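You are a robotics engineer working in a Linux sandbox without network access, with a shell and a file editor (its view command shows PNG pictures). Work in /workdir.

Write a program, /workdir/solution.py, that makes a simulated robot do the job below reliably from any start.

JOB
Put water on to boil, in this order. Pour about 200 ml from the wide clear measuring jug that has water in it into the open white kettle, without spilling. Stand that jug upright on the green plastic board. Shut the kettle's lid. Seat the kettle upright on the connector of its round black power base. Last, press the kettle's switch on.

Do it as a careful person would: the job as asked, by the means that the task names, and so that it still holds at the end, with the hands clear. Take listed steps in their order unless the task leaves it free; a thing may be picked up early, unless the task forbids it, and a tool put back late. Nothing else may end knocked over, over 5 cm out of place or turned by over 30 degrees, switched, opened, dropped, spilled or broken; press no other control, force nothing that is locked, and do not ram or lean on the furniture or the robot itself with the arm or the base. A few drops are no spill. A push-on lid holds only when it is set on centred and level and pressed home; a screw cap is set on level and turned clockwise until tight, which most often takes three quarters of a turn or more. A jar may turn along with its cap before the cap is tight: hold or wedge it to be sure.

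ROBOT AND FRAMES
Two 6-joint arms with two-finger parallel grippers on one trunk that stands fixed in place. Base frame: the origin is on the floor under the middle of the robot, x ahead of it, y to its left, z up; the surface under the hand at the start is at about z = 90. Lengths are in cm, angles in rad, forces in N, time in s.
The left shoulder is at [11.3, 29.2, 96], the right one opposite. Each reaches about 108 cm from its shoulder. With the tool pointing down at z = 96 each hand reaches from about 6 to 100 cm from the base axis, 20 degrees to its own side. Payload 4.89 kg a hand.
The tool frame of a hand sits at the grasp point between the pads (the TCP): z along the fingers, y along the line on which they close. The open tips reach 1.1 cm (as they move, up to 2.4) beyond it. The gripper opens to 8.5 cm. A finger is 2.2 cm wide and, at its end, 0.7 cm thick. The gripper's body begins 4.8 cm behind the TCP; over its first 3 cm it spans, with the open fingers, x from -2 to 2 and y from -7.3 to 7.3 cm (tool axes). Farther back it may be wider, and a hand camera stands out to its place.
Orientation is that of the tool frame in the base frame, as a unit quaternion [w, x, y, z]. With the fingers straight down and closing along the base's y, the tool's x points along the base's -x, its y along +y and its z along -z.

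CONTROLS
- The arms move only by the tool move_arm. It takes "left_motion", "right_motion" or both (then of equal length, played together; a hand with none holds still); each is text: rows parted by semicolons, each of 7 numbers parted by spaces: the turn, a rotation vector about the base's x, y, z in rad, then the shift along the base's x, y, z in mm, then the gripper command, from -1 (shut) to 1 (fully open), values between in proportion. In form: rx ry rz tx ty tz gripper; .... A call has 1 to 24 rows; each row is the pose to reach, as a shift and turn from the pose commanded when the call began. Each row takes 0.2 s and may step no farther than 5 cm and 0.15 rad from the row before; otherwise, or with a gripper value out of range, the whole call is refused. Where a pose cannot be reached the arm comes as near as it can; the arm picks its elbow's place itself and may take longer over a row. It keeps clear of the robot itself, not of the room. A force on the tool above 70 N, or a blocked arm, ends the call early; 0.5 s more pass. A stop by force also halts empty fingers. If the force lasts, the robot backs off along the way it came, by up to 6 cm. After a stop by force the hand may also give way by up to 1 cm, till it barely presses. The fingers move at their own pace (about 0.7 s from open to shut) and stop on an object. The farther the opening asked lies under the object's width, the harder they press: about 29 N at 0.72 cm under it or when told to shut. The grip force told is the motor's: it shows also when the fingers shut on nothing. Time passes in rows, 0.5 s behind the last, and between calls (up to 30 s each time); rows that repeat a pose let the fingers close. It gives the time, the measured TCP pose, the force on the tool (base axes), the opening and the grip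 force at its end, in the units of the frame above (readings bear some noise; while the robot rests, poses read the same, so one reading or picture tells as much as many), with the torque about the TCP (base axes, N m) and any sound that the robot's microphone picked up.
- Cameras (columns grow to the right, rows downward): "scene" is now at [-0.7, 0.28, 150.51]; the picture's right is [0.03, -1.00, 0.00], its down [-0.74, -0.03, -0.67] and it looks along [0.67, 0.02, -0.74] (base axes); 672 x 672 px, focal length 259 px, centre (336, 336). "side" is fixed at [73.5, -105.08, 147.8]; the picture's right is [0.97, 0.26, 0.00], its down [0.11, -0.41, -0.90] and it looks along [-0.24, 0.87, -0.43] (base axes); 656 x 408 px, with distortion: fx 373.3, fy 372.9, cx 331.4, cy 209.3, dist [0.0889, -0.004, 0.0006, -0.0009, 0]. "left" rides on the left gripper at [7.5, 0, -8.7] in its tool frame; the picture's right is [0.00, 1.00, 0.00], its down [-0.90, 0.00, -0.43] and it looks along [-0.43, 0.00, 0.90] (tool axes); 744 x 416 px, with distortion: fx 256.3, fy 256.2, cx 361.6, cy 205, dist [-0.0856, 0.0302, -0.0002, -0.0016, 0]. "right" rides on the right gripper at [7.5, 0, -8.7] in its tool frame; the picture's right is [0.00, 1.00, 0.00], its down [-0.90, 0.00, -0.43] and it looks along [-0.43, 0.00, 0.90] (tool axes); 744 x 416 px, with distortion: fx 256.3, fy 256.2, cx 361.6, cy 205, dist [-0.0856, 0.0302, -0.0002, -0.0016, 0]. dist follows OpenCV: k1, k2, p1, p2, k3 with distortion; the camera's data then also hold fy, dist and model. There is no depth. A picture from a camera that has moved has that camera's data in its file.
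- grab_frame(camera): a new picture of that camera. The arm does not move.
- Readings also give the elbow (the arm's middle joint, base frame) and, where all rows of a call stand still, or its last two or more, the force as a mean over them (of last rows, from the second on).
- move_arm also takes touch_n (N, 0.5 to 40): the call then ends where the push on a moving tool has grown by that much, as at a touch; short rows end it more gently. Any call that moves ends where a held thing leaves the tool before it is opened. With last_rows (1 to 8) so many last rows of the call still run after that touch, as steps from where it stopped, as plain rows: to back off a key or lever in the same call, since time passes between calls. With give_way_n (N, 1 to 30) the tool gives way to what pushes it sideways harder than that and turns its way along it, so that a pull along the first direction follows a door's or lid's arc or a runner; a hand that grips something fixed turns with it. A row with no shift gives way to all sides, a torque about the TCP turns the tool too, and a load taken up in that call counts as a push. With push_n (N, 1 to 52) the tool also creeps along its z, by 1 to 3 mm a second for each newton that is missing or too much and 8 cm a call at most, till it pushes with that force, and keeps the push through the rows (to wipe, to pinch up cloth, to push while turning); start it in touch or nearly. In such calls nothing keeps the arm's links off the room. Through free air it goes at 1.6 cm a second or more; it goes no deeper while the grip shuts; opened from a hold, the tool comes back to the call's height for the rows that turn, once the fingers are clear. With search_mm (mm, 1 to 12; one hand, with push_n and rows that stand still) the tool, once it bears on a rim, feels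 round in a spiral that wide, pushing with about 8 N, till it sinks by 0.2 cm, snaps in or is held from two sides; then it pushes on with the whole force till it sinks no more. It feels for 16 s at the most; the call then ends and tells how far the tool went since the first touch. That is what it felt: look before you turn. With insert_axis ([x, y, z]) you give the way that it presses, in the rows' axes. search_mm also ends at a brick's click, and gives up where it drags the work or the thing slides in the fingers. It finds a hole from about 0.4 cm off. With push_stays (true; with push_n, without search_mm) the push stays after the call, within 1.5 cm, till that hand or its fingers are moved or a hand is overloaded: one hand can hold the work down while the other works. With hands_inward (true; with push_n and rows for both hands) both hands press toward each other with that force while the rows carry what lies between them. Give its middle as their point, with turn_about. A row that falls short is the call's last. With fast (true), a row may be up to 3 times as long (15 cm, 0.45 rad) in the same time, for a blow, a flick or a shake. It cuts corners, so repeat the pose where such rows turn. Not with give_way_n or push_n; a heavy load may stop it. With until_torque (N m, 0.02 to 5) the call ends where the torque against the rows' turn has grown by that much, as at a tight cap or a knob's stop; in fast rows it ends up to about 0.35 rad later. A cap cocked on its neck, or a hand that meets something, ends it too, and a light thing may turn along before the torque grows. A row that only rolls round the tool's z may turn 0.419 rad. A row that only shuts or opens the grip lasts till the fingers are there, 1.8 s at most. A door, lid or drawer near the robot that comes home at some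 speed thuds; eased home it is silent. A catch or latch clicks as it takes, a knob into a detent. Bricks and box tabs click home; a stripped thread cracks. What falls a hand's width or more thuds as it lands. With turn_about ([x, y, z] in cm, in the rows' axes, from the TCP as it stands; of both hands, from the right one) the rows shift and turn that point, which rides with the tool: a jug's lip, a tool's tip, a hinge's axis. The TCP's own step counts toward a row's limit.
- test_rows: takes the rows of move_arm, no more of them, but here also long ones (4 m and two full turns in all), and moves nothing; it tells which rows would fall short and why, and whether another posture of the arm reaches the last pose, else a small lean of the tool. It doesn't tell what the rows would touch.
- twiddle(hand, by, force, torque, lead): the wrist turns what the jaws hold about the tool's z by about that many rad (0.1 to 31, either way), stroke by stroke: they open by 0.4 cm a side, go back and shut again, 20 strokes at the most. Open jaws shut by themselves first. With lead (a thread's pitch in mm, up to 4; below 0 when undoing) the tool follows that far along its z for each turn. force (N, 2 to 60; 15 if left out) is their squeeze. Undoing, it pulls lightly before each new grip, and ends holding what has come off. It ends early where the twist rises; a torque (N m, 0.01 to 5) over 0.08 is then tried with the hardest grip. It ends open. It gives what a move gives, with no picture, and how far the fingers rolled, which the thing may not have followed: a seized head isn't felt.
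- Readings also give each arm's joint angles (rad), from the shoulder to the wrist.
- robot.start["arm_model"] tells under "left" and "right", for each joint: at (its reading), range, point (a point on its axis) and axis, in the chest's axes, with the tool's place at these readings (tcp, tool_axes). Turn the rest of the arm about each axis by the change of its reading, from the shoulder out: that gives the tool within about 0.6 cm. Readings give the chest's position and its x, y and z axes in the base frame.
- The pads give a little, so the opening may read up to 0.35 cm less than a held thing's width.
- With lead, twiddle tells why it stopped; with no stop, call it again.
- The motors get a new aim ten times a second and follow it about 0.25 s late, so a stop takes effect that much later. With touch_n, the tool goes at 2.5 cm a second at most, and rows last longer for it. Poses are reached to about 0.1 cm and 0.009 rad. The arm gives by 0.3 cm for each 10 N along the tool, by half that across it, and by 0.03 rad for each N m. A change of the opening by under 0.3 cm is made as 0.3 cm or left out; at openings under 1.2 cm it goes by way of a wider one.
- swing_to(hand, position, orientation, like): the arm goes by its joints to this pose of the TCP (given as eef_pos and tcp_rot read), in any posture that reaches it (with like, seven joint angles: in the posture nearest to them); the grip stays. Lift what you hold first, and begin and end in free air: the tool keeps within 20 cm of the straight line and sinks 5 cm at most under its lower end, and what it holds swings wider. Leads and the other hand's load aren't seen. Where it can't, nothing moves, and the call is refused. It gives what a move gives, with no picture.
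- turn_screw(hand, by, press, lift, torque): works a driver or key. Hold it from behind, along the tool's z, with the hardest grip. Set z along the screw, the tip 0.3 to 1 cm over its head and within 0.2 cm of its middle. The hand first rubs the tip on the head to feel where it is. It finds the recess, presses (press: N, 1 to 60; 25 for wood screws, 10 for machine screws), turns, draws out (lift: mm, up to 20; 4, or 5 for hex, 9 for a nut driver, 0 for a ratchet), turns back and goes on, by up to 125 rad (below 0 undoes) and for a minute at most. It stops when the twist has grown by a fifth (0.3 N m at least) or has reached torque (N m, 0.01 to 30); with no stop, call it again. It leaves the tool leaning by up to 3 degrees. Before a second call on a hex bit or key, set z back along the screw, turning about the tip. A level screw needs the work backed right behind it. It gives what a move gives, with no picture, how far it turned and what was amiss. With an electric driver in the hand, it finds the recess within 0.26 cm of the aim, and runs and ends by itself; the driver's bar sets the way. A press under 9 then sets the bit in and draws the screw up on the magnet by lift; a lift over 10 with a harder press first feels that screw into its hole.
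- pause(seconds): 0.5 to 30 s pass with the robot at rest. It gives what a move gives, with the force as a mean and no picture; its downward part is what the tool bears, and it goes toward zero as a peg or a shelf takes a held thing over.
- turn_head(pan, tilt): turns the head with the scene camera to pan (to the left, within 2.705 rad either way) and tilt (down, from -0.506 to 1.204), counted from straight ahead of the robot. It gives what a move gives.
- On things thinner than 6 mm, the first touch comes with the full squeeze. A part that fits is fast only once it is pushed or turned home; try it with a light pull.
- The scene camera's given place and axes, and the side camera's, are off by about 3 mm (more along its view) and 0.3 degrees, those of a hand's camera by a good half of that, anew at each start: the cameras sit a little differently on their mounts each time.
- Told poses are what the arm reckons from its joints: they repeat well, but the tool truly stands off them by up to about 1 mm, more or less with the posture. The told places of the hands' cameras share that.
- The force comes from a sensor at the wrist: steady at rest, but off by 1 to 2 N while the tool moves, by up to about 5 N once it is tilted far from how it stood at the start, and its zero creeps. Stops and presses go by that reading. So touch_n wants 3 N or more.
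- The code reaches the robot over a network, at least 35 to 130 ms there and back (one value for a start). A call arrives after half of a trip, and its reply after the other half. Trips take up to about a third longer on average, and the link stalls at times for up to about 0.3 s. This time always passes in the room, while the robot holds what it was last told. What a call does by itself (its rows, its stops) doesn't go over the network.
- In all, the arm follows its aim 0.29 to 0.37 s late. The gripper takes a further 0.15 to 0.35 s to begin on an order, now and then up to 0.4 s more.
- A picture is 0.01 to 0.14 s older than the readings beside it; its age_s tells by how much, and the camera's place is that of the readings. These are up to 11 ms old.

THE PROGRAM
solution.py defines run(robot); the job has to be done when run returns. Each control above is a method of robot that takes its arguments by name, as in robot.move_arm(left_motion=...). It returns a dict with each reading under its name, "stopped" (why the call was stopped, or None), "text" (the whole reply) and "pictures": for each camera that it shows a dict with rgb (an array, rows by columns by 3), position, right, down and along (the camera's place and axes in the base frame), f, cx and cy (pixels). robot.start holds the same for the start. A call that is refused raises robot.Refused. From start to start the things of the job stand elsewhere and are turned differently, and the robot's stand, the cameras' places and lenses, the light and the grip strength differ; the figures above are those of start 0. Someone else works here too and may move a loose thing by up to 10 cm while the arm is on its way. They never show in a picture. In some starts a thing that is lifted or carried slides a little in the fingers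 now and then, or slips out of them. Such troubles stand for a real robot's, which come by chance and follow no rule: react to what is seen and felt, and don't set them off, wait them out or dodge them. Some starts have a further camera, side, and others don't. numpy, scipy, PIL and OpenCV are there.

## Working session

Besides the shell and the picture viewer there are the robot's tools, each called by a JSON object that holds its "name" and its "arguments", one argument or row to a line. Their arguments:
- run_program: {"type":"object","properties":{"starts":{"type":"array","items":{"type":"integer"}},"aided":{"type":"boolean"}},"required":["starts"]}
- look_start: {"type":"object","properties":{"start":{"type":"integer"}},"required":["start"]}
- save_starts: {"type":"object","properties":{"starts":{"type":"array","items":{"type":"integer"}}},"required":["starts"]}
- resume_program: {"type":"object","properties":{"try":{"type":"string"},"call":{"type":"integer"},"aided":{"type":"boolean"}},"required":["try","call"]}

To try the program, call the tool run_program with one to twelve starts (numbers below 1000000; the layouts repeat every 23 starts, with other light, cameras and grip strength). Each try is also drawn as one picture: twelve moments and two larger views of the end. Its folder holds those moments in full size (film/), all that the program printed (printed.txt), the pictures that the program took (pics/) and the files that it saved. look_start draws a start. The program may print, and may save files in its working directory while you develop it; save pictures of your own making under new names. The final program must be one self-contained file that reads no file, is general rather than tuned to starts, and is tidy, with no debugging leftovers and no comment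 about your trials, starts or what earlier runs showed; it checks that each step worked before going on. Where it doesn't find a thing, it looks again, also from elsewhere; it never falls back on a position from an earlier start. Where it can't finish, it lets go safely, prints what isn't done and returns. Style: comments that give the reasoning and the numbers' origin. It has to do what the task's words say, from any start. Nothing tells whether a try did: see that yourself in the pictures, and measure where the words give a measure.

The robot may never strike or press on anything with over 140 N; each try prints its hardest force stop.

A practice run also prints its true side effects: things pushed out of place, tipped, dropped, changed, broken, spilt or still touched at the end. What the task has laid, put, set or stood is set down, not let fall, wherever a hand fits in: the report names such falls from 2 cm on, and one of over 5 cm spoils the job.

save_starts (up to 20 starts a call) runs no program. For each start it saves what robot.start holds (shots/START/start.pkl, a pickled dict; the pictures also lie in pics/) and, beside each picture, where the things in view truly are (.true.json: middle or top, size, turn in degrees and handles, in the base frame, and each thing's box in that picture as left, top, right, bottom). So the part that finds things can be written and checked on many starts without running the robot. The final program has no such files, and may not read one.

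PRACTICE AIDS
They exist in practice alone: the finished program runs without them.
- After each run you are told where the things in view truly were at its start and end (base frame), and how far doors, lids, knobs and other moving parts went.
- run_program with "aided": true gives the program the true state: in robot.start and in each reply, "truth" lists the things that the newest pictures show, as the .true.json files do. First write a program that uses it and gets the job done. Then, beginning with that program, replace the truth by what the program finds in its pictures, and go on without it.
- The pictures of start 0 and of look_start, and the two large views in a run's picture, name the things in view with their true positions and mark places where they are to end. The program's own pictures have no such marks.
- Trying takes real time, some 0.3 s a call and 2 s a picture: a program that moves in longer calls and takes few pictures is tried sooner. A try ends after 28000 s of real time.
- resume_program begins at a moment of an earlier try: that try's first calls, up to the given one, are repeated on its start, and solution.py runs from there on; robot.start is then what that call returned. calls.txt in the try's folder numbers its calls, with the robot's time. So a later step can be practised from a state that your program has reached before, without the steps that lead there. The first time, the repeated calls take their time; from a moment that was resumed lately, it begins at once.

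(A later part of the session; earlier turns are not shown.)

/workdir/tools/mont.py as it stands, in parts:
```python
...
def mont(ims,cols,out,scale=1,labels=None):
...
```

```bash
cd /workdir && ls && cat build.sh && cat src/a_geometry.py
```

```text
__pycache__
build.sh
dev.py
devlib.py
job.py
pics
runs
shots
solution.py
src
start0
tools
viz
#!/bin/bash
cd /workdir; cat src/[a-z]_*.py > job.py
import itertools

import cv2
import numpy as np
from scipy.optimize import least_squares
from scipy.spatial.transform import Rotation

rad = np.radians
UP = np.array([0.0, 0.0, 1.0])
COUNTER = 90.0  # height of the counter top


class Unfinished(Exception):
    """A step cannot be done; the message says why."""


# ---------------------------------------------------------------- poses
# A pose is a 4 x 4 matrix in the base frame (cm); a path is a stack of poses.

def unit(v):
    return v / np.linalg.norm(v, axis=-1, keepdims=True)


def heading(yaw):
    return np.stack([np.cos(yaw), np.sin(yaw), np.zeros_like(yaw, float)], -1)


def wrap(angle):
    return (angle + np.pi) % (2 * np.pi) - np.pi


def pose(at=(0, 0, 0), turn=(0, 0, 0)):
    """The pose at a point, turned by a rotation vector."""
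    T = np.eye(4)
    T[:3, :3] = Rotation.from_rotvec(np.array(turn, float)).as_matrix()
    T[:3, 3] = at
    return T


def upright(at, yaw):
    return pose(at, (0, 0, yaw))


def yaw_of(T):
    return np.arctan2(T[1, 0], T[0, 0])


def tilt_of(T):
    return np.arccos(np.clip(T[2, 2], -1, 1))


def shifted(T, by):
    return pose(by) @ T


def backed(T, by):
    """The tool pose drawn back along its fingers."""
    return T @ pose((0, 0, -by))


def placed(T, points):
    """Points given in the frame T (a pose or a path), in the base frame."""
    return np.asarray(points, float) @ np.swapaxes(T[..., :3, :3], -1, -2) + T[..., None, :3, 3]


def point(T, p):
    return T[:3, :3] @ np.asarray(p, float) + T[:3, 3]


def tool_pose(at, yaw, pitch, roll=0.0):
    """Fingers heading along yaw, pitched down; at roll 0 they close level, the camera on top."""
    h = heading(yaw)
    z = h * np.cos(pitch) - UP * np.sin(pitch)
    x = h * np.sin(pitch) + UP * np.cos(pitch)
    T = pose(at)
    T[:3, :3] = np.c_[x, np.cross(z, x), z]
    return T @ pose(turn=(0, 0, roll))


def turn_between(A, B):
    return Rotation.from_matrix(B[..., :3, :3] @ np.swapaxes(A[..., :3, :3], -1, -2)).as_rotvec()


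def gap(A, B):
    """Distance and angle between two poses."""
    return (np.linalg.norm(B[..., :3, 3] - A[..., :3, 3], axis=-1),
            np.linalg.norm(turn_between(A, B), axis=-1))


def blend(A, B, share):
    T = pose(A[:3, 3] + share * (B[:3, 3] - A[:3, 3]), share * turn_between(A, B))
    T[:3, :3] = T[:3, :3] @ A[:3, :3]
    return T


def line(*poses):
    """The straight path through these poses, in steps fine enough to check for collisions."""
    path = [poses[0]]
    for A, B in zip(poses, poses[1:]):
        distance, angle = gap(A, B)
        n = int(max(distance / 2.5, angle / 0.1)) + 1
        path += [blend(A, B, k / n) for k in range(1, n + 1)]


def level_path(a, yaw_a, b, yaw_b):
    """The path of an upright thing from a to b; the yaws are not wrapped, so they set the way round."""
    n = int(max(np.linalg.norm(b - a) / 2.5, abs(yaw_b - yaw_a) / 0.1)) + 2
    return np.array([upright(a + s * (b - a), yaw_a + s * (yaw_b - yaw_a)) for s in np.linspace(0, 1, n)])


def ring(radius, z, n, start=0.0, end=2 * np.pi):
    return radius * heading(start + (np.arange(n) + 0.5) * (end - start) / n) + z * UP


def balls(a, b, radius, n):
    """A rod from a to b as n balls: rows of x, y, z, radius."""
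    return np.c_[np.linspace(a, b, n), np.full(n, radius)]
```

```bash
cd /workdir && cat src/b_arm.py
```

```text
# ---------------------------------------------------------------- the arms
# Link lengths and joint ranges are those of robot.start["arm_model"]. The formulas are for the right
# arm; the left one is its mirror image. Only the posture of the start (elbow up, wrist bent down) is
# used, so that move_arm can play every path and the links go where they were planned to go.
ARM_FOOT = np.array([6.0, -42.0, 96.0])
UPPER_ARM, FOREARM, WRIST_OFFSET, WRIST_LINK, HAND = 42.5, 39.2, 13.4, 10.0, 24.2
# The ranges less a margin; the elbow stays bent and the wrist away from its two singular positions.
JOINT_LOW = np.array([-2.0, -1.55, 0.25, -1.08, 0.35, -3.0])
JOINT_HIGH = np.array([2.0, 1.85, 2.72, 4.69, 2.75, 3.0])
MIRROR = {"right": np.eye(4), "left": np.diag([1.0, -1.0, 1.0, 1.0])}

# The hand camera in the tool frame: columns are the picture's right, its down and the line of sight.
CAMERA = np.array([[0, -0.9029, -0.4297, 7.5], [1, 0, 0, 0], [0, -0.4297, 0.9029, -8.7], [0, 0, 0, 1.0]])

# The hand as balls in the tool frame: wrist and gripper body, knuckles, then the camera on its stalk.
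HAND_BALLS = np.vstack([balls((0, 0, -26.2), (0, 0, -9.2), 4.5, 6),
                        balls((0, -5, -7.5), (0, 5, -7.5), 2.6, 2),
                        balls((8.3, -2, -10.3), (8.3, 2, -10.3), 2.5, 2)])


def forward(hand, q):
    """Tool poses for rows of joint angles, and the links as balls (upper arm first)."""
    u = heading(q[:, 0])
    v = np.cross(UP, u)

    def lean(angle):
        return UP * np.cos(angle)[:, None] + u * np.sin(angle)[:, None]

    pitch = q[:, 1] + q[:, 2] - q[:, 3]
    link = lean(pitch + np.pi / 2)
    elbow = ARM_FOOT + UPPER_ARM * lean(q[:, 1])
    wrist = elbow + FOREARM * lean(q[:, 1] + q[:, 2])
    z = v * np.cos(q[:, 4:5]) - lean(pitch) * np.sin(q[:, 4:5])
    x = -link * np.cos(q[:, 5:6]) - np.cross(z, link) * np.sin(q[:, 5:6])
    T = np.tile(np.eye(4), (len(q), 1, 1))
    T[:, :3] = np.stack([x, np.cross(z, x), z, wrist + WRIST_OFFSET * v + WRIST_LINK * link + HAND * z], -1)
    # The upper arm runs 13.8 cm beside the plane of the forearm; radii as the pictures show them.
    rods = [(ARM_FOOT + 4 * v, ARM_FOOT + 16 * v, 6.3, 3), (ARM_FOOT + 13.8 * v, elbow + 13.8 * v, 5.7, 9),
            (elbow + 2 * v, elbow + 15 * v, 6.0, 3), (elbow + 0.7 * v, wrist + 0.7 * v, 4.5, 9),
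            (wrist - 1.3 * v, wrist + WRIST_OFFSET * v, 4.4, 4),
            (wrist + WRIST_OFFSET * v - link, wrist + WRIST_OFFSET * v + WRIST_LINK * link, 4.4, 3)]
    centres = np.concatenate([np.linspace(a, b, n, axis=1) for a, b, _, n in rods], 1)
    radii = np.concatenate([np.full(n, r) for _, _, r, n in rods])
    return MIRROR[hand] @ T @ MIRROR[hand], centres @ MIRROR[hand][:3, :3], radii


def inverse(hand, path):
    """Joint angles along a path, or None if the arm cannot follow it without a jump."""
    T = MIRROR[hand] @ np.reshape(path, (-1, 4, 4)) @ MIRROR[hand]
    x, z = T[:, :3, 0], T[:, :3, 2]
    w = T[:, :3, 3] - HAND * z - ARM_FOOT
    with np.errstate(invalid="ignore", divide="ignore"):
        pan = np.arctan2(w[:, 1], w[:, 0]) - np.arcsin(WRIST_OFFSET / np.hypot(w[:, 0], w[:, 1]))
        u = heading(pan)
        bend = np.arccos((z * np.cross(UP, u)).sum(1))
        pitch = np.arctan2(-(z * u).sum(1), -z[:, 2])
        link = u * np.cos(pitch)[:, None] - UP * np.sin(pitch)[:, None]
        w = w - WRIST_LINK * link
        out, up = (w * u).sum(1), w[:, 2]
        elbow = np.arccos((out ** 2 + up ** 2 - UPPER_ARM ** 2 - FOREARM ** 2) / (2 * UPPER_ARM * FOREARM))
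        lift = np.arctan2(out, up) - np.arctan2(FOREARM * np.sin(elbow), UPPER_ARM + FOREARM * np.cos(elbow))
        roll = np.arctan2(-(x * np.cross(z, link)).sum(1), -(x * link).sum(1))
        q = np.c_[pan, lift, elbow, wrap(lift + elbow - pitch - 1.8) + 1.8, bend, roll]
        smooth = (np.abs(np.diff(q, axis=0)) < 0.45).all()
        return q if smooth and (q > JOINT_LOW).all() and (q < JOINT_HIGH).all() else None


def finger_balls(opening):
    """Pads and the links behind them, which stand 3.2 cm out from the pads' faces."""
    half = opening / 2
    return np.array([[0, side * (half + out), z, r] for side in (-1, 1)
                     for out, z, r in ((0.4, 1.2, 1.2), (0.5, -0.6, 1.3), (1.7, -3.0, 1.8))])


def arm_balls(hand, q, opening):
    """The whole arm as balls along rows of joint angles: centres and radii."""
    T, centres, radii = forward(hand, q)
    tool = np.vstack([HAND_BALLS, finger_balls(opening)])
    return np.concatenate([centres, placed(T, tool[:, :3])], 1), np.r_[radii, tool[:, 3]]


def camera_pose(eye, target, yaw):
    """The tool pose that puts the camera at eye, looking at target, the picture's top toward yaw."""
    along = unit(target - eye)
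    down = -unit(heading(yaw) - along * (along @ heading(yaw)))
    T = pose(eye)
    T[:3, :3] = np.c_[np.cross(down, along), down, along]
    T = T @ np.linalg.inv(CAMERA)
    T[:3, :3] = Rotation.from_matrix(T[:3, :3]).as_matrix()
    return T


# ---------------------------------------------------------------- obstacles
# An obstacle is a function that gives the distance of points from it (below zero inside).

def box(low, high, frame=np.eye(4)):
    middle, half, back = np.add(high, low) / 2, np.subtract(high, low) / 2, np.linalg.inv(frame)

    def distance(p):
        d = np.abs(p @ back[:3, :3].T + back[:3, 3] - middle) - half
        return np.linalg.norm(np.maximum(d, 0), axis=-1) + np.minimum(d.max(-1), 0)
    return distance


def cone(foot, foot_radius, top_radius, height):
    def distance(p):
        d = p - foot
        out = np.hypot(d[..., 0], d[..., 1]) - np.interp(d[..., 2], (0, height), (foot_radius, top_radius))
        over = d[..., 2] - height
        return np.hypot(np.maximum(out, 0), np.maximum(over, 0)) + np.minimum(np.maximum(out, over), 0)
    return distance


def cluster(centres, radii):
    def distance(p):
        squares = (p ** 2).sum(-1)[..., None] - 2 * p @ centres.T + (centres ** 2).sum(-1)
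        return (np.sqrt(np.maximum(squares, 0)) - radii).min(-1)
    return distance


def clearance(obstacles, centres, radii):
    return min(((distance(centres) - radii).min() for distance in obstacles), default=np.inf)


def arm_clearance(hand, q, opening, obstacles, touched=()):
    """Least distance of the arm from the obstacles and from itself; the fingers may meet `touched`."""
    centres, radii = arm_balls(hand, q, opening)
    fingers = len(finger_balls(0))
    tool = len(HAND_BALLS) + fingers

    def between(a, b):
        return (np.linalg.norm(centres[:, a, None] - centres[:, None, b], axis=-1)
                - radii[a, None] - radii[b]).min()

    # The first four balls are the shoulder, which stays where it is; the forearm ends with the 24th.
    return min(clearance(obstacles, centres[:, 4:], radii[4:]),
               clearance(touched, centres[:, 4:-fingers], radii[4:-fingers]),
               between(slice(-tool, None), slice(0, 24)) + 0.5, between(slice(24, -tool), slice(0, 12)) + 0.5)


def joint_line(*stations):
    return np.vstack([np.linspace(a, b, int(np.abs(b - a).max() / 0.05) + 2)
                      for a, b in zip(stations, stations[1:])])


def plan_way(hand, start, goal, opening, obstacles):
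    """Joint angles of a free way between two postures: straight, else over a way point; or None."""
    ends = min(arm_clearance(hand, q[None], opening, obstacles) for q in (start, goal))
    needed = min(2.5, ends - 0.3)
    lifted = []
    for q in (start, goal):
        T = forward(hand, q[None])[0][0]
        higher = (inverse(hand, shifted(T, (-back, 0, up))) for up, back in ((8, 0), (16, 0), (16, 8), (26, 8)))
        lifted.append([[]] + [[h[0]] for h in higher if h is not None])
    ways = [[start, *a, *b, goal] for a in lifted[0] for b in lifted[1]]
    dice = np.random.default_rng(0)
    for _ in range(300):
        via = np.clip((start + goal) / 2 + dice.normal(0, 0.45, 6), JOINT_LOW + 0.05, JOINT_HIGH - 0.05)
        a, b = (options[dice.integers(len(options))] for options in lifted)
        ways.append([start, *a, via, *b, goal])
    # The two last joints move little mass, so they count for less.
    ways.sort(key=lambda w: np.abs(np.diff(w, axis=0) * (1, 1, 1, 0.7, 0.5, 0.3)).max(1).sum() + 0.1 * len(w))
    for way in ways:
        q = joint_line(*way)
        if all(arm_clearance(hand, part, opening, obstacles) >= needed for part in (q[::6], q)):
            return q
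    return None


class Arm:
    """One arm: plays paths and keeps the latest readings."""

    def __init__(self, link, hand):
        self.link, self.hand = link, hand
        self.opening = min(self.read("gripper_width"), 8.5)

    def read(self, name):
        return self.link.reply[f"{self.hand}_{name}"]

    @property
    def pose(self):
        w, x, y, z = self.read("tcp_rot")
        return pose(self.read("eef_pos"), Rotation.from_quat([x, y, z, w]).as_rotvec())

    @property
    def joints(self):
        return np.delete(self.read("joint angles"), 2)  # the third of the seven readings is a blank

    def body(self):
        centres, radii = arm_balls(self.hand, self.joints[None], self.read("gripper_width"))
        return centres[0], radii

    def play(self, rows, **options):
        """One call of move_arm; rows are (turn, shift) from where the tool stands."""
        grip = self.opening / 4.25 - 1
        text = "; ".join(" ".join(f"{x:.5f}" for x in (*turn, *(10 * np.asarray(shift)), grip))
                         for turn, shift in rows)
        return self.link.call("move_arm", **{f"{self.hand}_motion": text}, **options)

    def grip(self, opening):
        self.opening = opening
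        self.play([((0, 0, 0), (0, 0, 0))])
        return self.read("gripper_width")

    def follow(self, path, step=4.0, turn=0.13, **options):
        """Play a path at up to `step` cm and `turn` rad a row. False if the arm stopped short of its end."""
        distance, angle = gap(path[:-1], path[1:])
        progress = np.r_[0, np.cumsum(np.maximum(distance / step, angle / turn) + 1e-9)]
        # The arm rests between calls, so each call speeds up and slows down over two rows.
        for start, end in itertools.pairwise(np.linspace(0, progress[-1], int(progress[-1] / 21.9) + 2)):
            n = max(int(np.ceil(end - start)) + 2, 3)
            speed = np.minimum(np.minimum(np.arange(1, n + 1), np.arange(n, 0, -1)), 3)
            marks = np.interp(start + (end - start) * np.cumsum(speed) / speed.sum(),
                              progress, np.arange(len(path)))
            here = self.pose
            poses = [blend(path[int(m)], path[min(int(m) + 1, len(path) - 1)], m % 1) for m in marks]
            reply = self.play([(turn_between(here, T), T[:3, 3] - here[:3, 3]) for T in poses], **options)
            distance, angle = gap(self.pose, poses[-1])
            if reply["stopped"] or distance > 0.6 or angle > 0.04:
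                return False
        return True

    def go(self, *poses, **options):
        return self.follow(line(self.pose, *poses), **options)
```

```bash
cd /workdir && cat src/c_things.py && cat devlib.py && cat solution.py
```

```text
# ---------------------------------------------------------------- the things
# Shapes were measured in close pictures taken from known camera poses. A thing's frame has its origin
# under its axis, x toward its handle and z up; so both vessels pour toward -x.
JUG_HEIGHT, JUG_RADIUS, JUG_FOOT, JUG_LIP = 14.5, 6.0, 5.0, np.array([-7.0, 0.0, 14.5])
KETTLE_HEIGHT, KETTLE_RADIUS, KETTLE_FOOT = 19.6, 5.9, 7.8
HINGE = np.array([6.05, 0.0, 19.8])
SWITCH_YAW = rad(-60)  # the switch is a lever at the foot, this far round from the handle
SWITCH = 11.3 * heading(SWITCH_YAW) + 2.6 * UP
BASE_RADIUS, BASE_DISH, BASE_HEIGHT, BASE_SEAT = 8.9, 7.7, 2.3, 1.9

JUG_BALLS = np.vstack([np.c_[ring(r, z, 14), np.full(14, 0.5)] for r, z in ((4.6, 0.4), (4.9, 5), (5.2, 9.5), (5.6, 14))]
                      + [balls((-5.2, 0, 11.5), (-6.6, 0, 14.1), 0.5, 3), balls((9.5, 0, 4), (9.5, 0, 13), 1.2, 4)])
KETTLE_BALLS = np.vstack([np.c_[ring(r, z, 16), np.full(16, 0.6)] for r, z in ((7.1, 0.6), (6.7, 7), (6.1, 13), (5.4, 19.5))]
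                         + [balls((8.5, 0, 3.9), (11.8, 0, 5), 1.3, 3), balls((12.3, 0, 7), (12.1, 0, 17), 1.3, 4),
                            balls((-7.4, 0, 19), (0, 0, 22), 0.8, 2), [[*(SWITCH - 0.4 * UP), 1.3]]])


def jug_obstacles(jug):
    return [cone(jug[:3, 3], JUG_FOOT, JUG_RADIUS, JUG_HEIGHT), box((-7, -1.2, 2.8), (10.4, 1.2, 14), jug)]


def kettle_obstacles(kettle, lid_open):
    lid = ((3.6, -6.1, 19.5), (7.8, 6.1, 32)) if lid_open else ((-4, -4, 19), (4, 4, 22.7))
    return [cone(kettle[:3, 3], KETTLE_FOOT + 0.2, KETTLE_RADIUS, KETTLE_HEIGHT), box(*lid, kettle),
            box((-8, -1.5, 17), (0, 1.5, 19.6), kettle), box((0, -1.2, 2.7), (13.6, 1.2, 19.2), kettle),
            box((0, -1.5, 0), (12.8, 1.5, 3), kettle @ upright((0, 0, 0), SWITCH_YAW))]


def kitchen_obstacles(base):
    """The room, in bounds wide enough for any stand of the robot at this counter.

    The front strip of the counter holds only the things of the job. Behind it lie crockery and mugs,
    under 10 cm high; along the wall stand tall things on both sides of a gap with the power base in it.
    """
    x, y = base[:2]
    return [box((22, -200, 0), (200, 200, COUNTER)),
            box((61, -200, 0), (81, 200, COUNTER + 9.8)), box((81, -200, 0), (x - 11, 200, COUNTER + 5.5)),
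            box((x - 12, -200, 0), (200, min(y - 14, -5), 122)),  # pitcher and bottles
            box((x - 14, max(y + 14, 30), 0), (200, 200, 128)),  # blender and paper towels
            box((x + 11, -200, 0), (200, 200, 300)),  # wall
            box((74, 19, 141.5), (200, 200, 300)),  # wall cupboard
            box((30, -200, 0), (200, -68, 128)),  # tap and drying rack
            box((-30, -55, 0), (22, 55, 81)), cone(np.array([-2.0, 0, 0]), 5, 5, 140),  # the robot's deck and neck
            box((-12, -13, 138), (8, 13, 165))]  # its head


def load_clearance(shape, path, obstacles):
    return clearance(obstacles, placed(path, shape[:, :3]), shape[:, 3])


def pour_path(kettle, yaw, tilts, wet):
    """Jug poses for these tilts. From the tilt `wet` on, the lip stays over the kettle's mouth.

    The stream leaves the lip forward by about 1.5 cm, so the lip stands that far short of the middle.
    Below `wet` the jug draws back, as its body would else swing down into the kettle.
    """
    path = []
    for tilt in tilts:
        dry = max(0.0, 1 - tilt / wet)
        low = max(tilt, wet)
        # The jug's underside falls away from the lip, and has to pass over the kettle's spout.
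        height = 2.2 + max(0.0, 5.0 / np.tan(low) - 0.8)
        lip = kettle[:3, 3] + (1.5 + 10 * dry) * heading(yaw) + (KETTLE_HEIGHT + height + 2 * dry) * UP
        path.append(upright(lip, yaw) @ pose(turn=(0, -tilt, 0)) @ pose(-JUG_LIP))


from job import *
import time
np.set_printoptions(precision=2,suppress=True,linewidth=200)
def true_pose(T,name):
    t=T[name]; c=np.array(t['centre'],float)
    d=np.array(t['handles'][0])-c; y=np.arctan2(d[1],d[0])
    off,dz,hr,zc=(1.55,.75,8.0,7.25) if 'jug' in name else (3.1,1.5,9.36,9.8)
    a=np.arcsin(d[2]/np.linalg.norm(d))-np.arctan2(dz,hr) if t['tilt'] else 0
    return upright(c,y)@pose(turn=(0,-a,0))@pose((-off,0,-zc))
class DevLink:
    def __init__(s,robot):
        s.robot=robot; s.reply=robot.start; s.T={}; s.note(robot.start)
    def note(s,r):
        for t in r.get('truth') or []: s.T[t['name']]=t
    def call(s,name,**kw):
        r=getattr(s.robot,name)(**kw); s.note(r)
        if 'left_eef_pos' in r: s.reply=r
        if r['stopped']: print('   stopped:',r['stopped'])
        if r.get('heard'): print('   heard:',r['heard'])
        return r
    def look(s,c): return s.call('grab_frame',camera=c)['pictures'][c]
def travel(arm,T,obs,other=None):
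    if other: obs=obs+[cluster(*other.body())]
    q=inverse(arm.hand,T); assert q is not None,'no ik'
    w=plan_way(arm.hand,arm.joints,q[0],max(arm.opening,arm.read('gripper_width')),obs); assert w is not None,'no way'
    ok=arm.follow(forward(arm.hand,w)[0])
    if not ok: print('travel fell short',gap(arm.pose,T),arm.link.reply['text'][-300:])
    return ok
import sys; sys.path.insert(0,'/workdir')
from devlib import *
def run(robot):
    L=DevLink(robot); T=L.T; a=Arm(L,'left'); o=Arm(L,'right')
    ket=true_pose(T,'kettle'); room=kitchen_obstacles(T['kettle base']['centre'])+kettle_obstacles(ket,True)
    def st(tag,pic=None):
        if pic: L.look(pic)
        J=true_pose(T,'measuring jug'); G=np.linalg.inv(J)@a.pose
        print(tag,L.reply['time'],'tilt',round(np.degrees(tilt_of(J)),1),T['measuring jug']['tilt'],'tcp in jug',G[:3,3],'z',G[:3,2],a.read('gripper_width'),a.read('grasp_force'),a.read('contact_force'))
    jug=true_pose(T,'measuring jug')
    for eye,yaw in (((-9,-14,34),1.0-np.pi),((8,-16,30),2.0-np.pi)):
        travel(o,camera_pose(jug[:3,3]+eye,jug[:3,3]+UP*8,yaw),room+jug_obstacles(jug),a); L.look('right')
    park=tool_pose((36,-55,132),np.pi,np.pi/2); travel(o,park,room+jug_obstacles(jug),a)
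    def trial(G,op,yaw,amax):
        jug=true_pose(T,'measuring jug'); g=jug@G
        a.grip(op); travel(a,backed(g,9),room+jug_obstacles(jug),o); st('pre','left')
        a.go(g,step=1,touch_n=5); st('at'); a.grip(0); st('shut','left')
        a.go(shifted(g,3*UP),step=.7); st('lift'); st('lift','left')
        P=pour_path(ket,yaw,rad(np.arange(0,amax+1,2)),rad(54))
        p0=jug[:3,3]; y0=yaw_of(jug)
        a.follow(level_path(p0+3*UP,y0,P[0][:3,3],yaw)@G,step=2,turn=.08)
        travel(o,camera_pose(np.array([26,-6,128.]),np.array([48,25,114.]),.95-np.pi),room+jug_obstacles(P[0]),a); st('there','right')
        a.follow(P[:16]@G,step=2,turn=.06); st(30,'right'); a.follow(P[15:29]@G,step=2,turn=.05); st(56,'right')
        for i in range(28,len(P)-2,2):
            a.follow(P[i:i+3]@G,turn=.006); st(2*i+4,'right')
        L.call('pause',seconds=8); st('held','left'); L.look('scene')
        a.follow(P[::-1]@G,step=2,turn=.06); st('back','right'); L.look('left'); travel(o,park,room+jug_obstacles(P[0]),a)
        a.follow(level_path(P[0][:3,3],yaw,p0+3*UP,y0)@G,step=2,turn=.08); a.go(g,step=.4); st('down')
        a.grip(op); a.go(backed(g,9),step=2); st('off','left')
    trial(tool_pose((7.9,0,12.6),np.pi,rad(55)),4.5,rad(-80),60)
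    trial(tool_pose((7.9,0,11.6),-np.pi/2,np.pi/2),7.5,rad(-110),76)
    jug=true_pose(T,'measuring jug')
    travel(a,tool_pose((40,50,135),np.pi,np.pi/2),room+jug_obstacles(jug),o)
    for eye,yaw in (((-9,-14,34),1.0-np.pi),((8,-16,30),2.0-np.pi)):
        travel(o,camera_pose(jug[:3,3]+eye,jug[:3,3]+UP*8,yaw),room+jug_obstacles(jug),a); L.look('right')
```

```bash
cd /workdir && for f in tools/*.py; do echo "=== $f"; cat $f; done; ls runs/007_start0 runs/007_start0/pics
```

```text
=== tools/cam.py
import json,cv2,numpy as np
def loadpic(path):
    path=path[:-4] if path.endswith('.png') else path
    c=json.load(open(path+'.json')); c={k:(np.array(v) if isinstance(v,list) else v) for k,v in c.items()}
    c['rgb']=cv2.imread(path+'.png')[:,:,::-1].copy(); return c
def project(c,P):
    d=np.asarray(P,float)-c['position']; z=d@c['along']; z=np.where(z>1,z,np.nan); x=d@c['right']/z; y=d@c['down']/z
    if 'dist' in c:
        k1,k2,p1,p2,k3=c['dist']; r=x*x+y*y; g=1+k1*r+k2*r*r+k3*r**3
        x,y=x*g+2*p1*x*y+p2*(r+2*x*x),y*g+p1*(r+2*y*y)+2*p2*x*y
    return np.stack([c['f']*x+c['cx'],c.get('fy',c['f'])*y+c['cy']],-1)
def ray(c,u,v):
    K=np.array([[c['f'],0,c['cx']],[0,c.get('fy',c['f']),c['cy']],[0,0,1]])
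    x,y=cv2.undistortPointsIter(np.array([[[u,v]]],float),K,np.array(c.get('dist',np.zeros(5)),float),None,None,(3,50,1e-9))[0,0]
    d=c['along']+x*c['right']+y*c['down']; return d/np.linalg.norm(d)
def onz(c,u,v,z):
    d=ray(c,u,v); return c['position']+d*(z-c['position'][2])/d[2]
def rect(c,o,ax,ay,xr,yr,s=20,grid=2,gamma=1):
    X,Y=np.meshgrid(np.arange(xr[0],xr[1],1/s),np.arange(yr[1],yr[0],-1/s))
    uv=project(c,np.array(o)+X[...,None]*ax+Y[...,None]*ay).astype(np.float32)
    im=cv2.remap(c['rgb'][:,:,::-1].copy(),uv[...,0],uv[...,1],cv2.INTER_CUBIC)
    im=(255*(im/255.)**gamma).astype(np.uint8)
    if grid:
        ov=im.copy()
        for x in range(int(np.ceil(xr[0]/grid))*grid,int(xr[1])+1,grid):
            u=int(round((x-xr[0])*s)); cv2.line(ov,(u,0),(u,9999),(0,0,255),1); cv2.putText(im,str(x),(u+1,im.shape[0]-3),0,.38,(0,255,255),1)
        for y in range(int(np.ceil(yr[0]/grid))*grid,int(yr[1])+1,grid):
            v=int(round((yr[1]-y)*s)); cv2.line(ov,(0,v),(9999,v),(0,0,255),1); cv2.putText(im,str(y),(1,v-2),0,.38,(0,255,255),1)
        im=cv2.addWeighted(im,.72,ov,.28,0)
    return im
=== tools/kin.py
import numpy as np
from scipy.spatial.transform import Rotation as Rot
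def fk_model(m,q):
    R=np.eye(3); t=np.zeros(3); pts=[];axs=[]
    for at,p,a,qq in zip(m['at'],m['point'],m['axis'],q):
        p=np.array(p);a=np.array(a,float)
        pts.append(R@p+t);axs.append(R@a)
        if np.linalg.norm(a)<.5: continue
        r=Rot.from_rotvec(a/np.linalg.norm(a)*(qq-at)).as_matrix()
        t=R@(p-r@p)+t; R=R@r
    return R@np.array(m['tcp'])+t, R@np.array(m['tool_axes']).T, np.array(pts),np.array(axs)
if __name__=='__main__':
    from truth import *
    np.set_printoptions(precision=2,suppress=True)
    for s in (0,16):
      for h in ('left','right'):
        m=load(s)['arm_model'][h]
        p,R,pts,axs=fk_model(m,[0]*7)
        print(h,p,R.T.tolist().__class__,np.round(R.T,2).tolist());print(np.round(np.c_[pts,axs],2).tolist())
=== tools/mock.py
"""Kinematic stand-in for the robot: only checks that plans exist and rows are legal."""
import sys,copy; sys.path[:0]=['/workdir','/workdir/tools']
from job import *
import truth as TR
class Mock:
    class Refused(Exception): pass
    def __init__(s,start):
        s.start=TR.load(start); s.T=TR.truth(start); s.start['truth']=list(s.T.values()); s.r={k:v for k,v in s.start.items() if k!='pictures'}; s.n=0
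        s.P={h:forward(h,np.delete(s.r[h+'_joint angles'],2)[None])[0][0] for h in('left','right')}
    def reply(s,dt):
        s.n+=1; s.r=dict(s.r); s.r['time']=round(s.r['time']+dt,1); s.r['pictures']={}; return s.r
    def move_arm(s,left_motion=None,right_motion=None,**kw):
        h='left' if left_motion else 'right'
        rows=np.array([[float(x) for x in r.split()] for r in (left_motion or right_motion).split(';')]); assert len(rows)<=24
        P0=s.P[h]; path=[P0]
        for r in rows:
            T=pose(P0[:3,3]+r[3:6]/10,r[:3]); T[:3,:3]=T[:3,:3]@P0[:3,:3]; path.append(T)
        path=np.array(path); d,a=gap(path[:-1],path[1:]); assert d.max()<=5 and a.max()<=.15,(d.max(),a.max())
        q=inverse(h,path[-1]); 
        if q is None: print('MOCK: unreachable',path[-1][:3,3]); q=np.delete(s.r[h+'_joint angles'],2)[None]
        r=s.reply(.2*len(rows)+.5); s.P[h]=path[-1]; x,y,z,w=Rotation.from_matrix(path[-1][:3,:3]).as_quat()
        r[h+'_eef_pos']=list(path[-1][:3,3]); r[h+'_tcp_rot']=[w,x,y,z]; r[h+'_joint angles']=list(np.insert(q[0],2,0)); r[h+'_gripper_width']=(rows[-1,6]+1)*4.25
        return r
    def grab_frame(s,camera):
        r=s.reply(.1); r['pictures']={camera:s.start['pictures'][camera]}; return r
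    def pause(s,seconds): return s.reply(seconds)
    def turn_head(s,pan,tilt): return s.reply(1)
if __name__=='__main__':
    import runpy
    m=Mock(int(sys.argv[1])); runpy.run_path('/workdir/solution.py')['run'](m); print('mock calls',m.n,'time',m.r['time'])
=== tools/mont.py
import sys,cv2,numpy as np
def mont(ims,cols,out,scale=1,labels=None):
    ims=[cv2.resize(i,None,fx=scale,fy=scale,interpolation=cv2.INTER_CUBIC if scale>1 else cv2.INTER_AREA) for i in ims]
    h=max(i.shape[0] for i in ims); w=max(i.shape[1] for i in ims)
    rows=(len(ims)+cols-1)//cols
    M=np.zeros((rows*h,cols*w,3),np.uint8)
    for k,i in enumerate(ims):
        r,c=divmod(k,cols); M[r*h:r*h+i.shape[0],c*w:c*w+i.shape[1]]=i
        if labels: cv2.putText(M,str(labels[k]),(c*w+4,r*h+16),0,0.55,(0,0,255),2)
    cv2.imwrite(out,M)
=== tools/truth.py
import json,glob,os,pickle,numpy as np
def truth(s):
    T={}
    for f in sorted(glob.glob(f'/workdir/shots/{s}/pics/*.true.json')):
        for t in json.load(open(f))['things']:
            T.setdefault(t['name'],t)
    return T
def starts():
    return sorted(int(d) for d in os.listdir('/workdir/shots') if os.path.exists(f'/workdir/shots/{d}/start.pkl'))
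def load(s):
    return pickle.load(open(f'/workdir/shots/{s}/start.pkl','rb'))
if __name__=='__main__':
    for s in starts():
        T=truth(s); d=load(s)
        print('==',s, list(d['pictures']), d['left_eef_pos'], d['right_eef_pos'], d['chest position'], d['head pan, tilt'], d['pictures']['scene']['f'], d['pictures']['left']['f'],d['pictures']['left']['rgb'].shape)
        for n,t in T.items():
            print('   ',n,{k:v for k,v in t.items() if k not in('name','box','moves','tilt')})
runs/007_start0:
calls.txt
film
film.png
pics
printed.txt
solution.py

runs/007_start0/pics:
000_left.json
000_left.png
000_right.json
000_right.png
000_scene.json
000_scene.png
000_side.json
000_side.png
002_right.json
002_right.png
005_right.json
005_right.png
010_left.json
010_left.png
014_left.json
014_left.png
016_left.json
016_left.png
020_right.json
020_right.png
023_right.json
023_right.png
025_right.json
025_right.png
028_right.json
028_right.png
031_left.json
031_left.png
032_scene.json
032_scene.png
034_right.json
034_right.png
035_left.json
035_left.png
043_left.json
043_left.png
048_left.json
048_left.png
052_left.json
052_left.png
054_left.json
054_left.png
058_right.json
058_right.png
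061_right.json
061_right.png
063_right.json
063_right.png
066_right.json
066_right.png
068_right.json
068_right.png
071_right.json
071_right.png
073_right.json
073_right.png
076_right.json
076_right.png
079_left.json
079_left.png
080_scene.json
080_scene.png
084_right.json
084_right.png
085_left.json
085_left.png
092_left.json
092_left.png
096_right.json
096_right.png
098_right.json
098_right.png
```

```bash
cd /workdir && cat runs/007_start0/printed.txt && python3 - <<'E'
import sys; sys.path.insert(0,'tools')
from mont import *
P='runs/007_start0/pics/'
n=['002_right','005_right','096_right','098_right','010_left','014_left']
mont([cv2.imread(P+x+'.png') for x in n],2,'viz/m1.png',1,n)
n=['058_right','063_right','066_right','068_right','071_right','076_right']
mont([cv2.imread(P+x+'.png') for x in n],2,'viz/m2.png',1,n)
E
```

```text
pre 16.6 tilt 0.0 0 tcp in jug [13.01 -0.03 19.97] z [-0.58 -0.   -0.82] 4.53 0.0 [-0.8, 0.6, 0.1]
at 21.2 tilt 0.0 0 tcp in jug [ 7.96  0.06 12.6 ] z [-0.58  0.   -0.82] 4.53 0.1 [-0.2, 0.6, 0.5]
shut 22.8 tilt 0.0 0 tcp in jug [ 7.97 -0.03 12.59] z [-0.57  0.01 -0.82] 2.16 28.7 [0.3, 0.6, 0.6]
lift 25.0 tilt 1.0 1 tcp in jug [ 8.01  0.01 12.59] z [-0.58  0.   -0.81] 2.12 28.6 [-0.6, 0.4, -4.9]
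lift 25.0 tilt 1.0 1 tcp in jug [ 8.01  0.01 12.59] z [-0.58  0.   -0.81] 2.12 28.6 [-0.6, 0.4, -4.9]
there 33.2 tilt 1.0 1 tcp in jug [ 8.05  0.   12.53] z [-0.59 -0.   -0.81] 2.12 28.5 [-0.8, 0.7, -4.1]
30 36.3 tilt 31.1 31 tcp in jug [ 8.04  0.05 12.56] z [-0.59  0.   -0.81] 2.12 28.6 [-0.1, -0.2, -3.8]
56 39.5 tilt 57.7 58 tcp in jug [ 8.04  0.03 12.56] z [-0.6  -0.01 -0.8 ] 2.12 28.6 [0.2, 0.3, -4.2]
60 43.2 tilt 61.5 62 tcp in jug [ 8.    0.06 12.59] z [-0.6  -0.01 -0.8 ] 2.16 28.4 [0.7, 0.1, -4.0]
held 51.9 tilt 61.5 61 tcp in jug [ 7.99  0.06 12.58] z [-0.6  -0.01 -0.8 ] 2.16 28.9 [0.7, 0.0, -3.5]
back 56.8 tilt 1.7 2 tcp in jug [ 7.95 -0.05 12.66] z [-0.59  0.   -0.81] 2.16 29.0 [-0.4, 0.7, -3.7]
down 67.9 tilt 1.0 1 tcp in jug [ 8.05 -0.04 12.58] z [-0.6  0.  -0.8] 2.16 29.0 [-0.7, -1.6, 2.7]
off 72.0 tilt 0.0 0 tcp in jug [12.84  0.03 19.73] z [-0.56  0.   -0.83] 4.53 0.1 [-0.2, -0.1, -0.6]
pre 78.8 tilt 0.0 0 tcp in jug [ 7.92 -0.03 20.59] z [ 0.  0. -1.] 7.52 0.0 [0.7, 0.4, 0.2]
at 83.4 tilt 0.0 0 tcp in jug [ 7.95  0.   11.61] z [ 0.  0. -1.] 7.52 0.0 [0.2, 0.3, 1.2]
shut 85.6 tilt 1.1 1 tcp in jug [ 7.73  0.02 11.66] z [ 0.02  0.   -1.  ] 4.97 28.3 [0.1, 1.0, 0.5]
lift 87.8 tilt 1.0 1 tcp in jug [ 7.71  0.02 11.74] z [-0.02 -0.   -1.  ] 4.88 26.7 [-0.4, 0.4, -4.3]
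lift 87.8 tilt 1.0 1 tcp in jug [ 7.71  0.02 11.74] z [-0.02 -0.   -1.  ] 4.88 26.7 [-0.4, 0.4, -4.3]
there 95.7 tilt 5.3 5 tcp in jug [ 7.95  0.04 12.89] z [-0.09 -0.   -1.  ] 4.88 26.2 [-0.2, 0.3, -4.4]
30 98.7 tilt 34.2 35 tcp in jug [ 7.95  0.03 12.92] z [-0.08  0.   -1.  ] 4.88 25.4 [-0.1, -0.8, -3.6]
56 102.0 tilt 60.5 61 tcp in jug [ 7.91 -0.07 12.96] z [-0.08  0.02 -1.  ] 4.83 25.1 [0.4, -2.3, -3.3]
60 105.6 tilt 64.5 64 tcp in jug [ 7.94 -0.04 12.89] z [-0.08  0.02 -1.  ] 4.83 25.1 [0.3, -2.5, -3.5]
64 109.2 tilt 68.4 69 tcp in jug [ 7.82 -0.03 12.95] z [-0.07  0.01 -1.  ] 4.83 24.4 [0.8, -2.7, -2.2]
68 112.8 tilt 72.4 73 tcp in jug [ 7.91 -0.06 12.88] z [-0.08  0.01 -1.  ] 4.83 24.4 [0.4, -3.0, -1.8]
72 116.5 tilt 76.2 77 tcp in jug [ 7.82 -0.01 12.95] z [-0.08 -0.   -1.  ] 4.83 25.2 [0.7, -2.7, -1.9]
76 120.1 tilt 80.1 80 tcp in jug [ 7.87  0.1  12.94] z [-0.08 -0.02 -1.  ] 4.83 24.6 [1.2, -3.4, -0.8]
held 128.8 tilt 80.1 80 tcp in jug [ 7.88  0.1  12.94] z [-0.08 -0.02 -1.  ] 4.83 24.6 [1.2, -3.2, -1.0]
back 136.0 tilt 3.9 4 tcp in jug [ 7.84 -0.01 12.95] z [-0.07 -0.   -1.  ] 4.83 24.2 [0.0, 0.9, -1.0]
down 146.7 tilt 1.1 1 tcp in jug [ 7.74 -0.02 12.76] z [ 0.01  0.01 -1.  ] 4.88 25.6 [0.3, -3.7, 25.1]
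off 151.1 tilt 0.0 0 tcp in jug [ 7.53 -0.17 19.45] z [-0.   -0.01 -1.  ] 7.52 0.0 [0.4, 0.2, 0.3]
```

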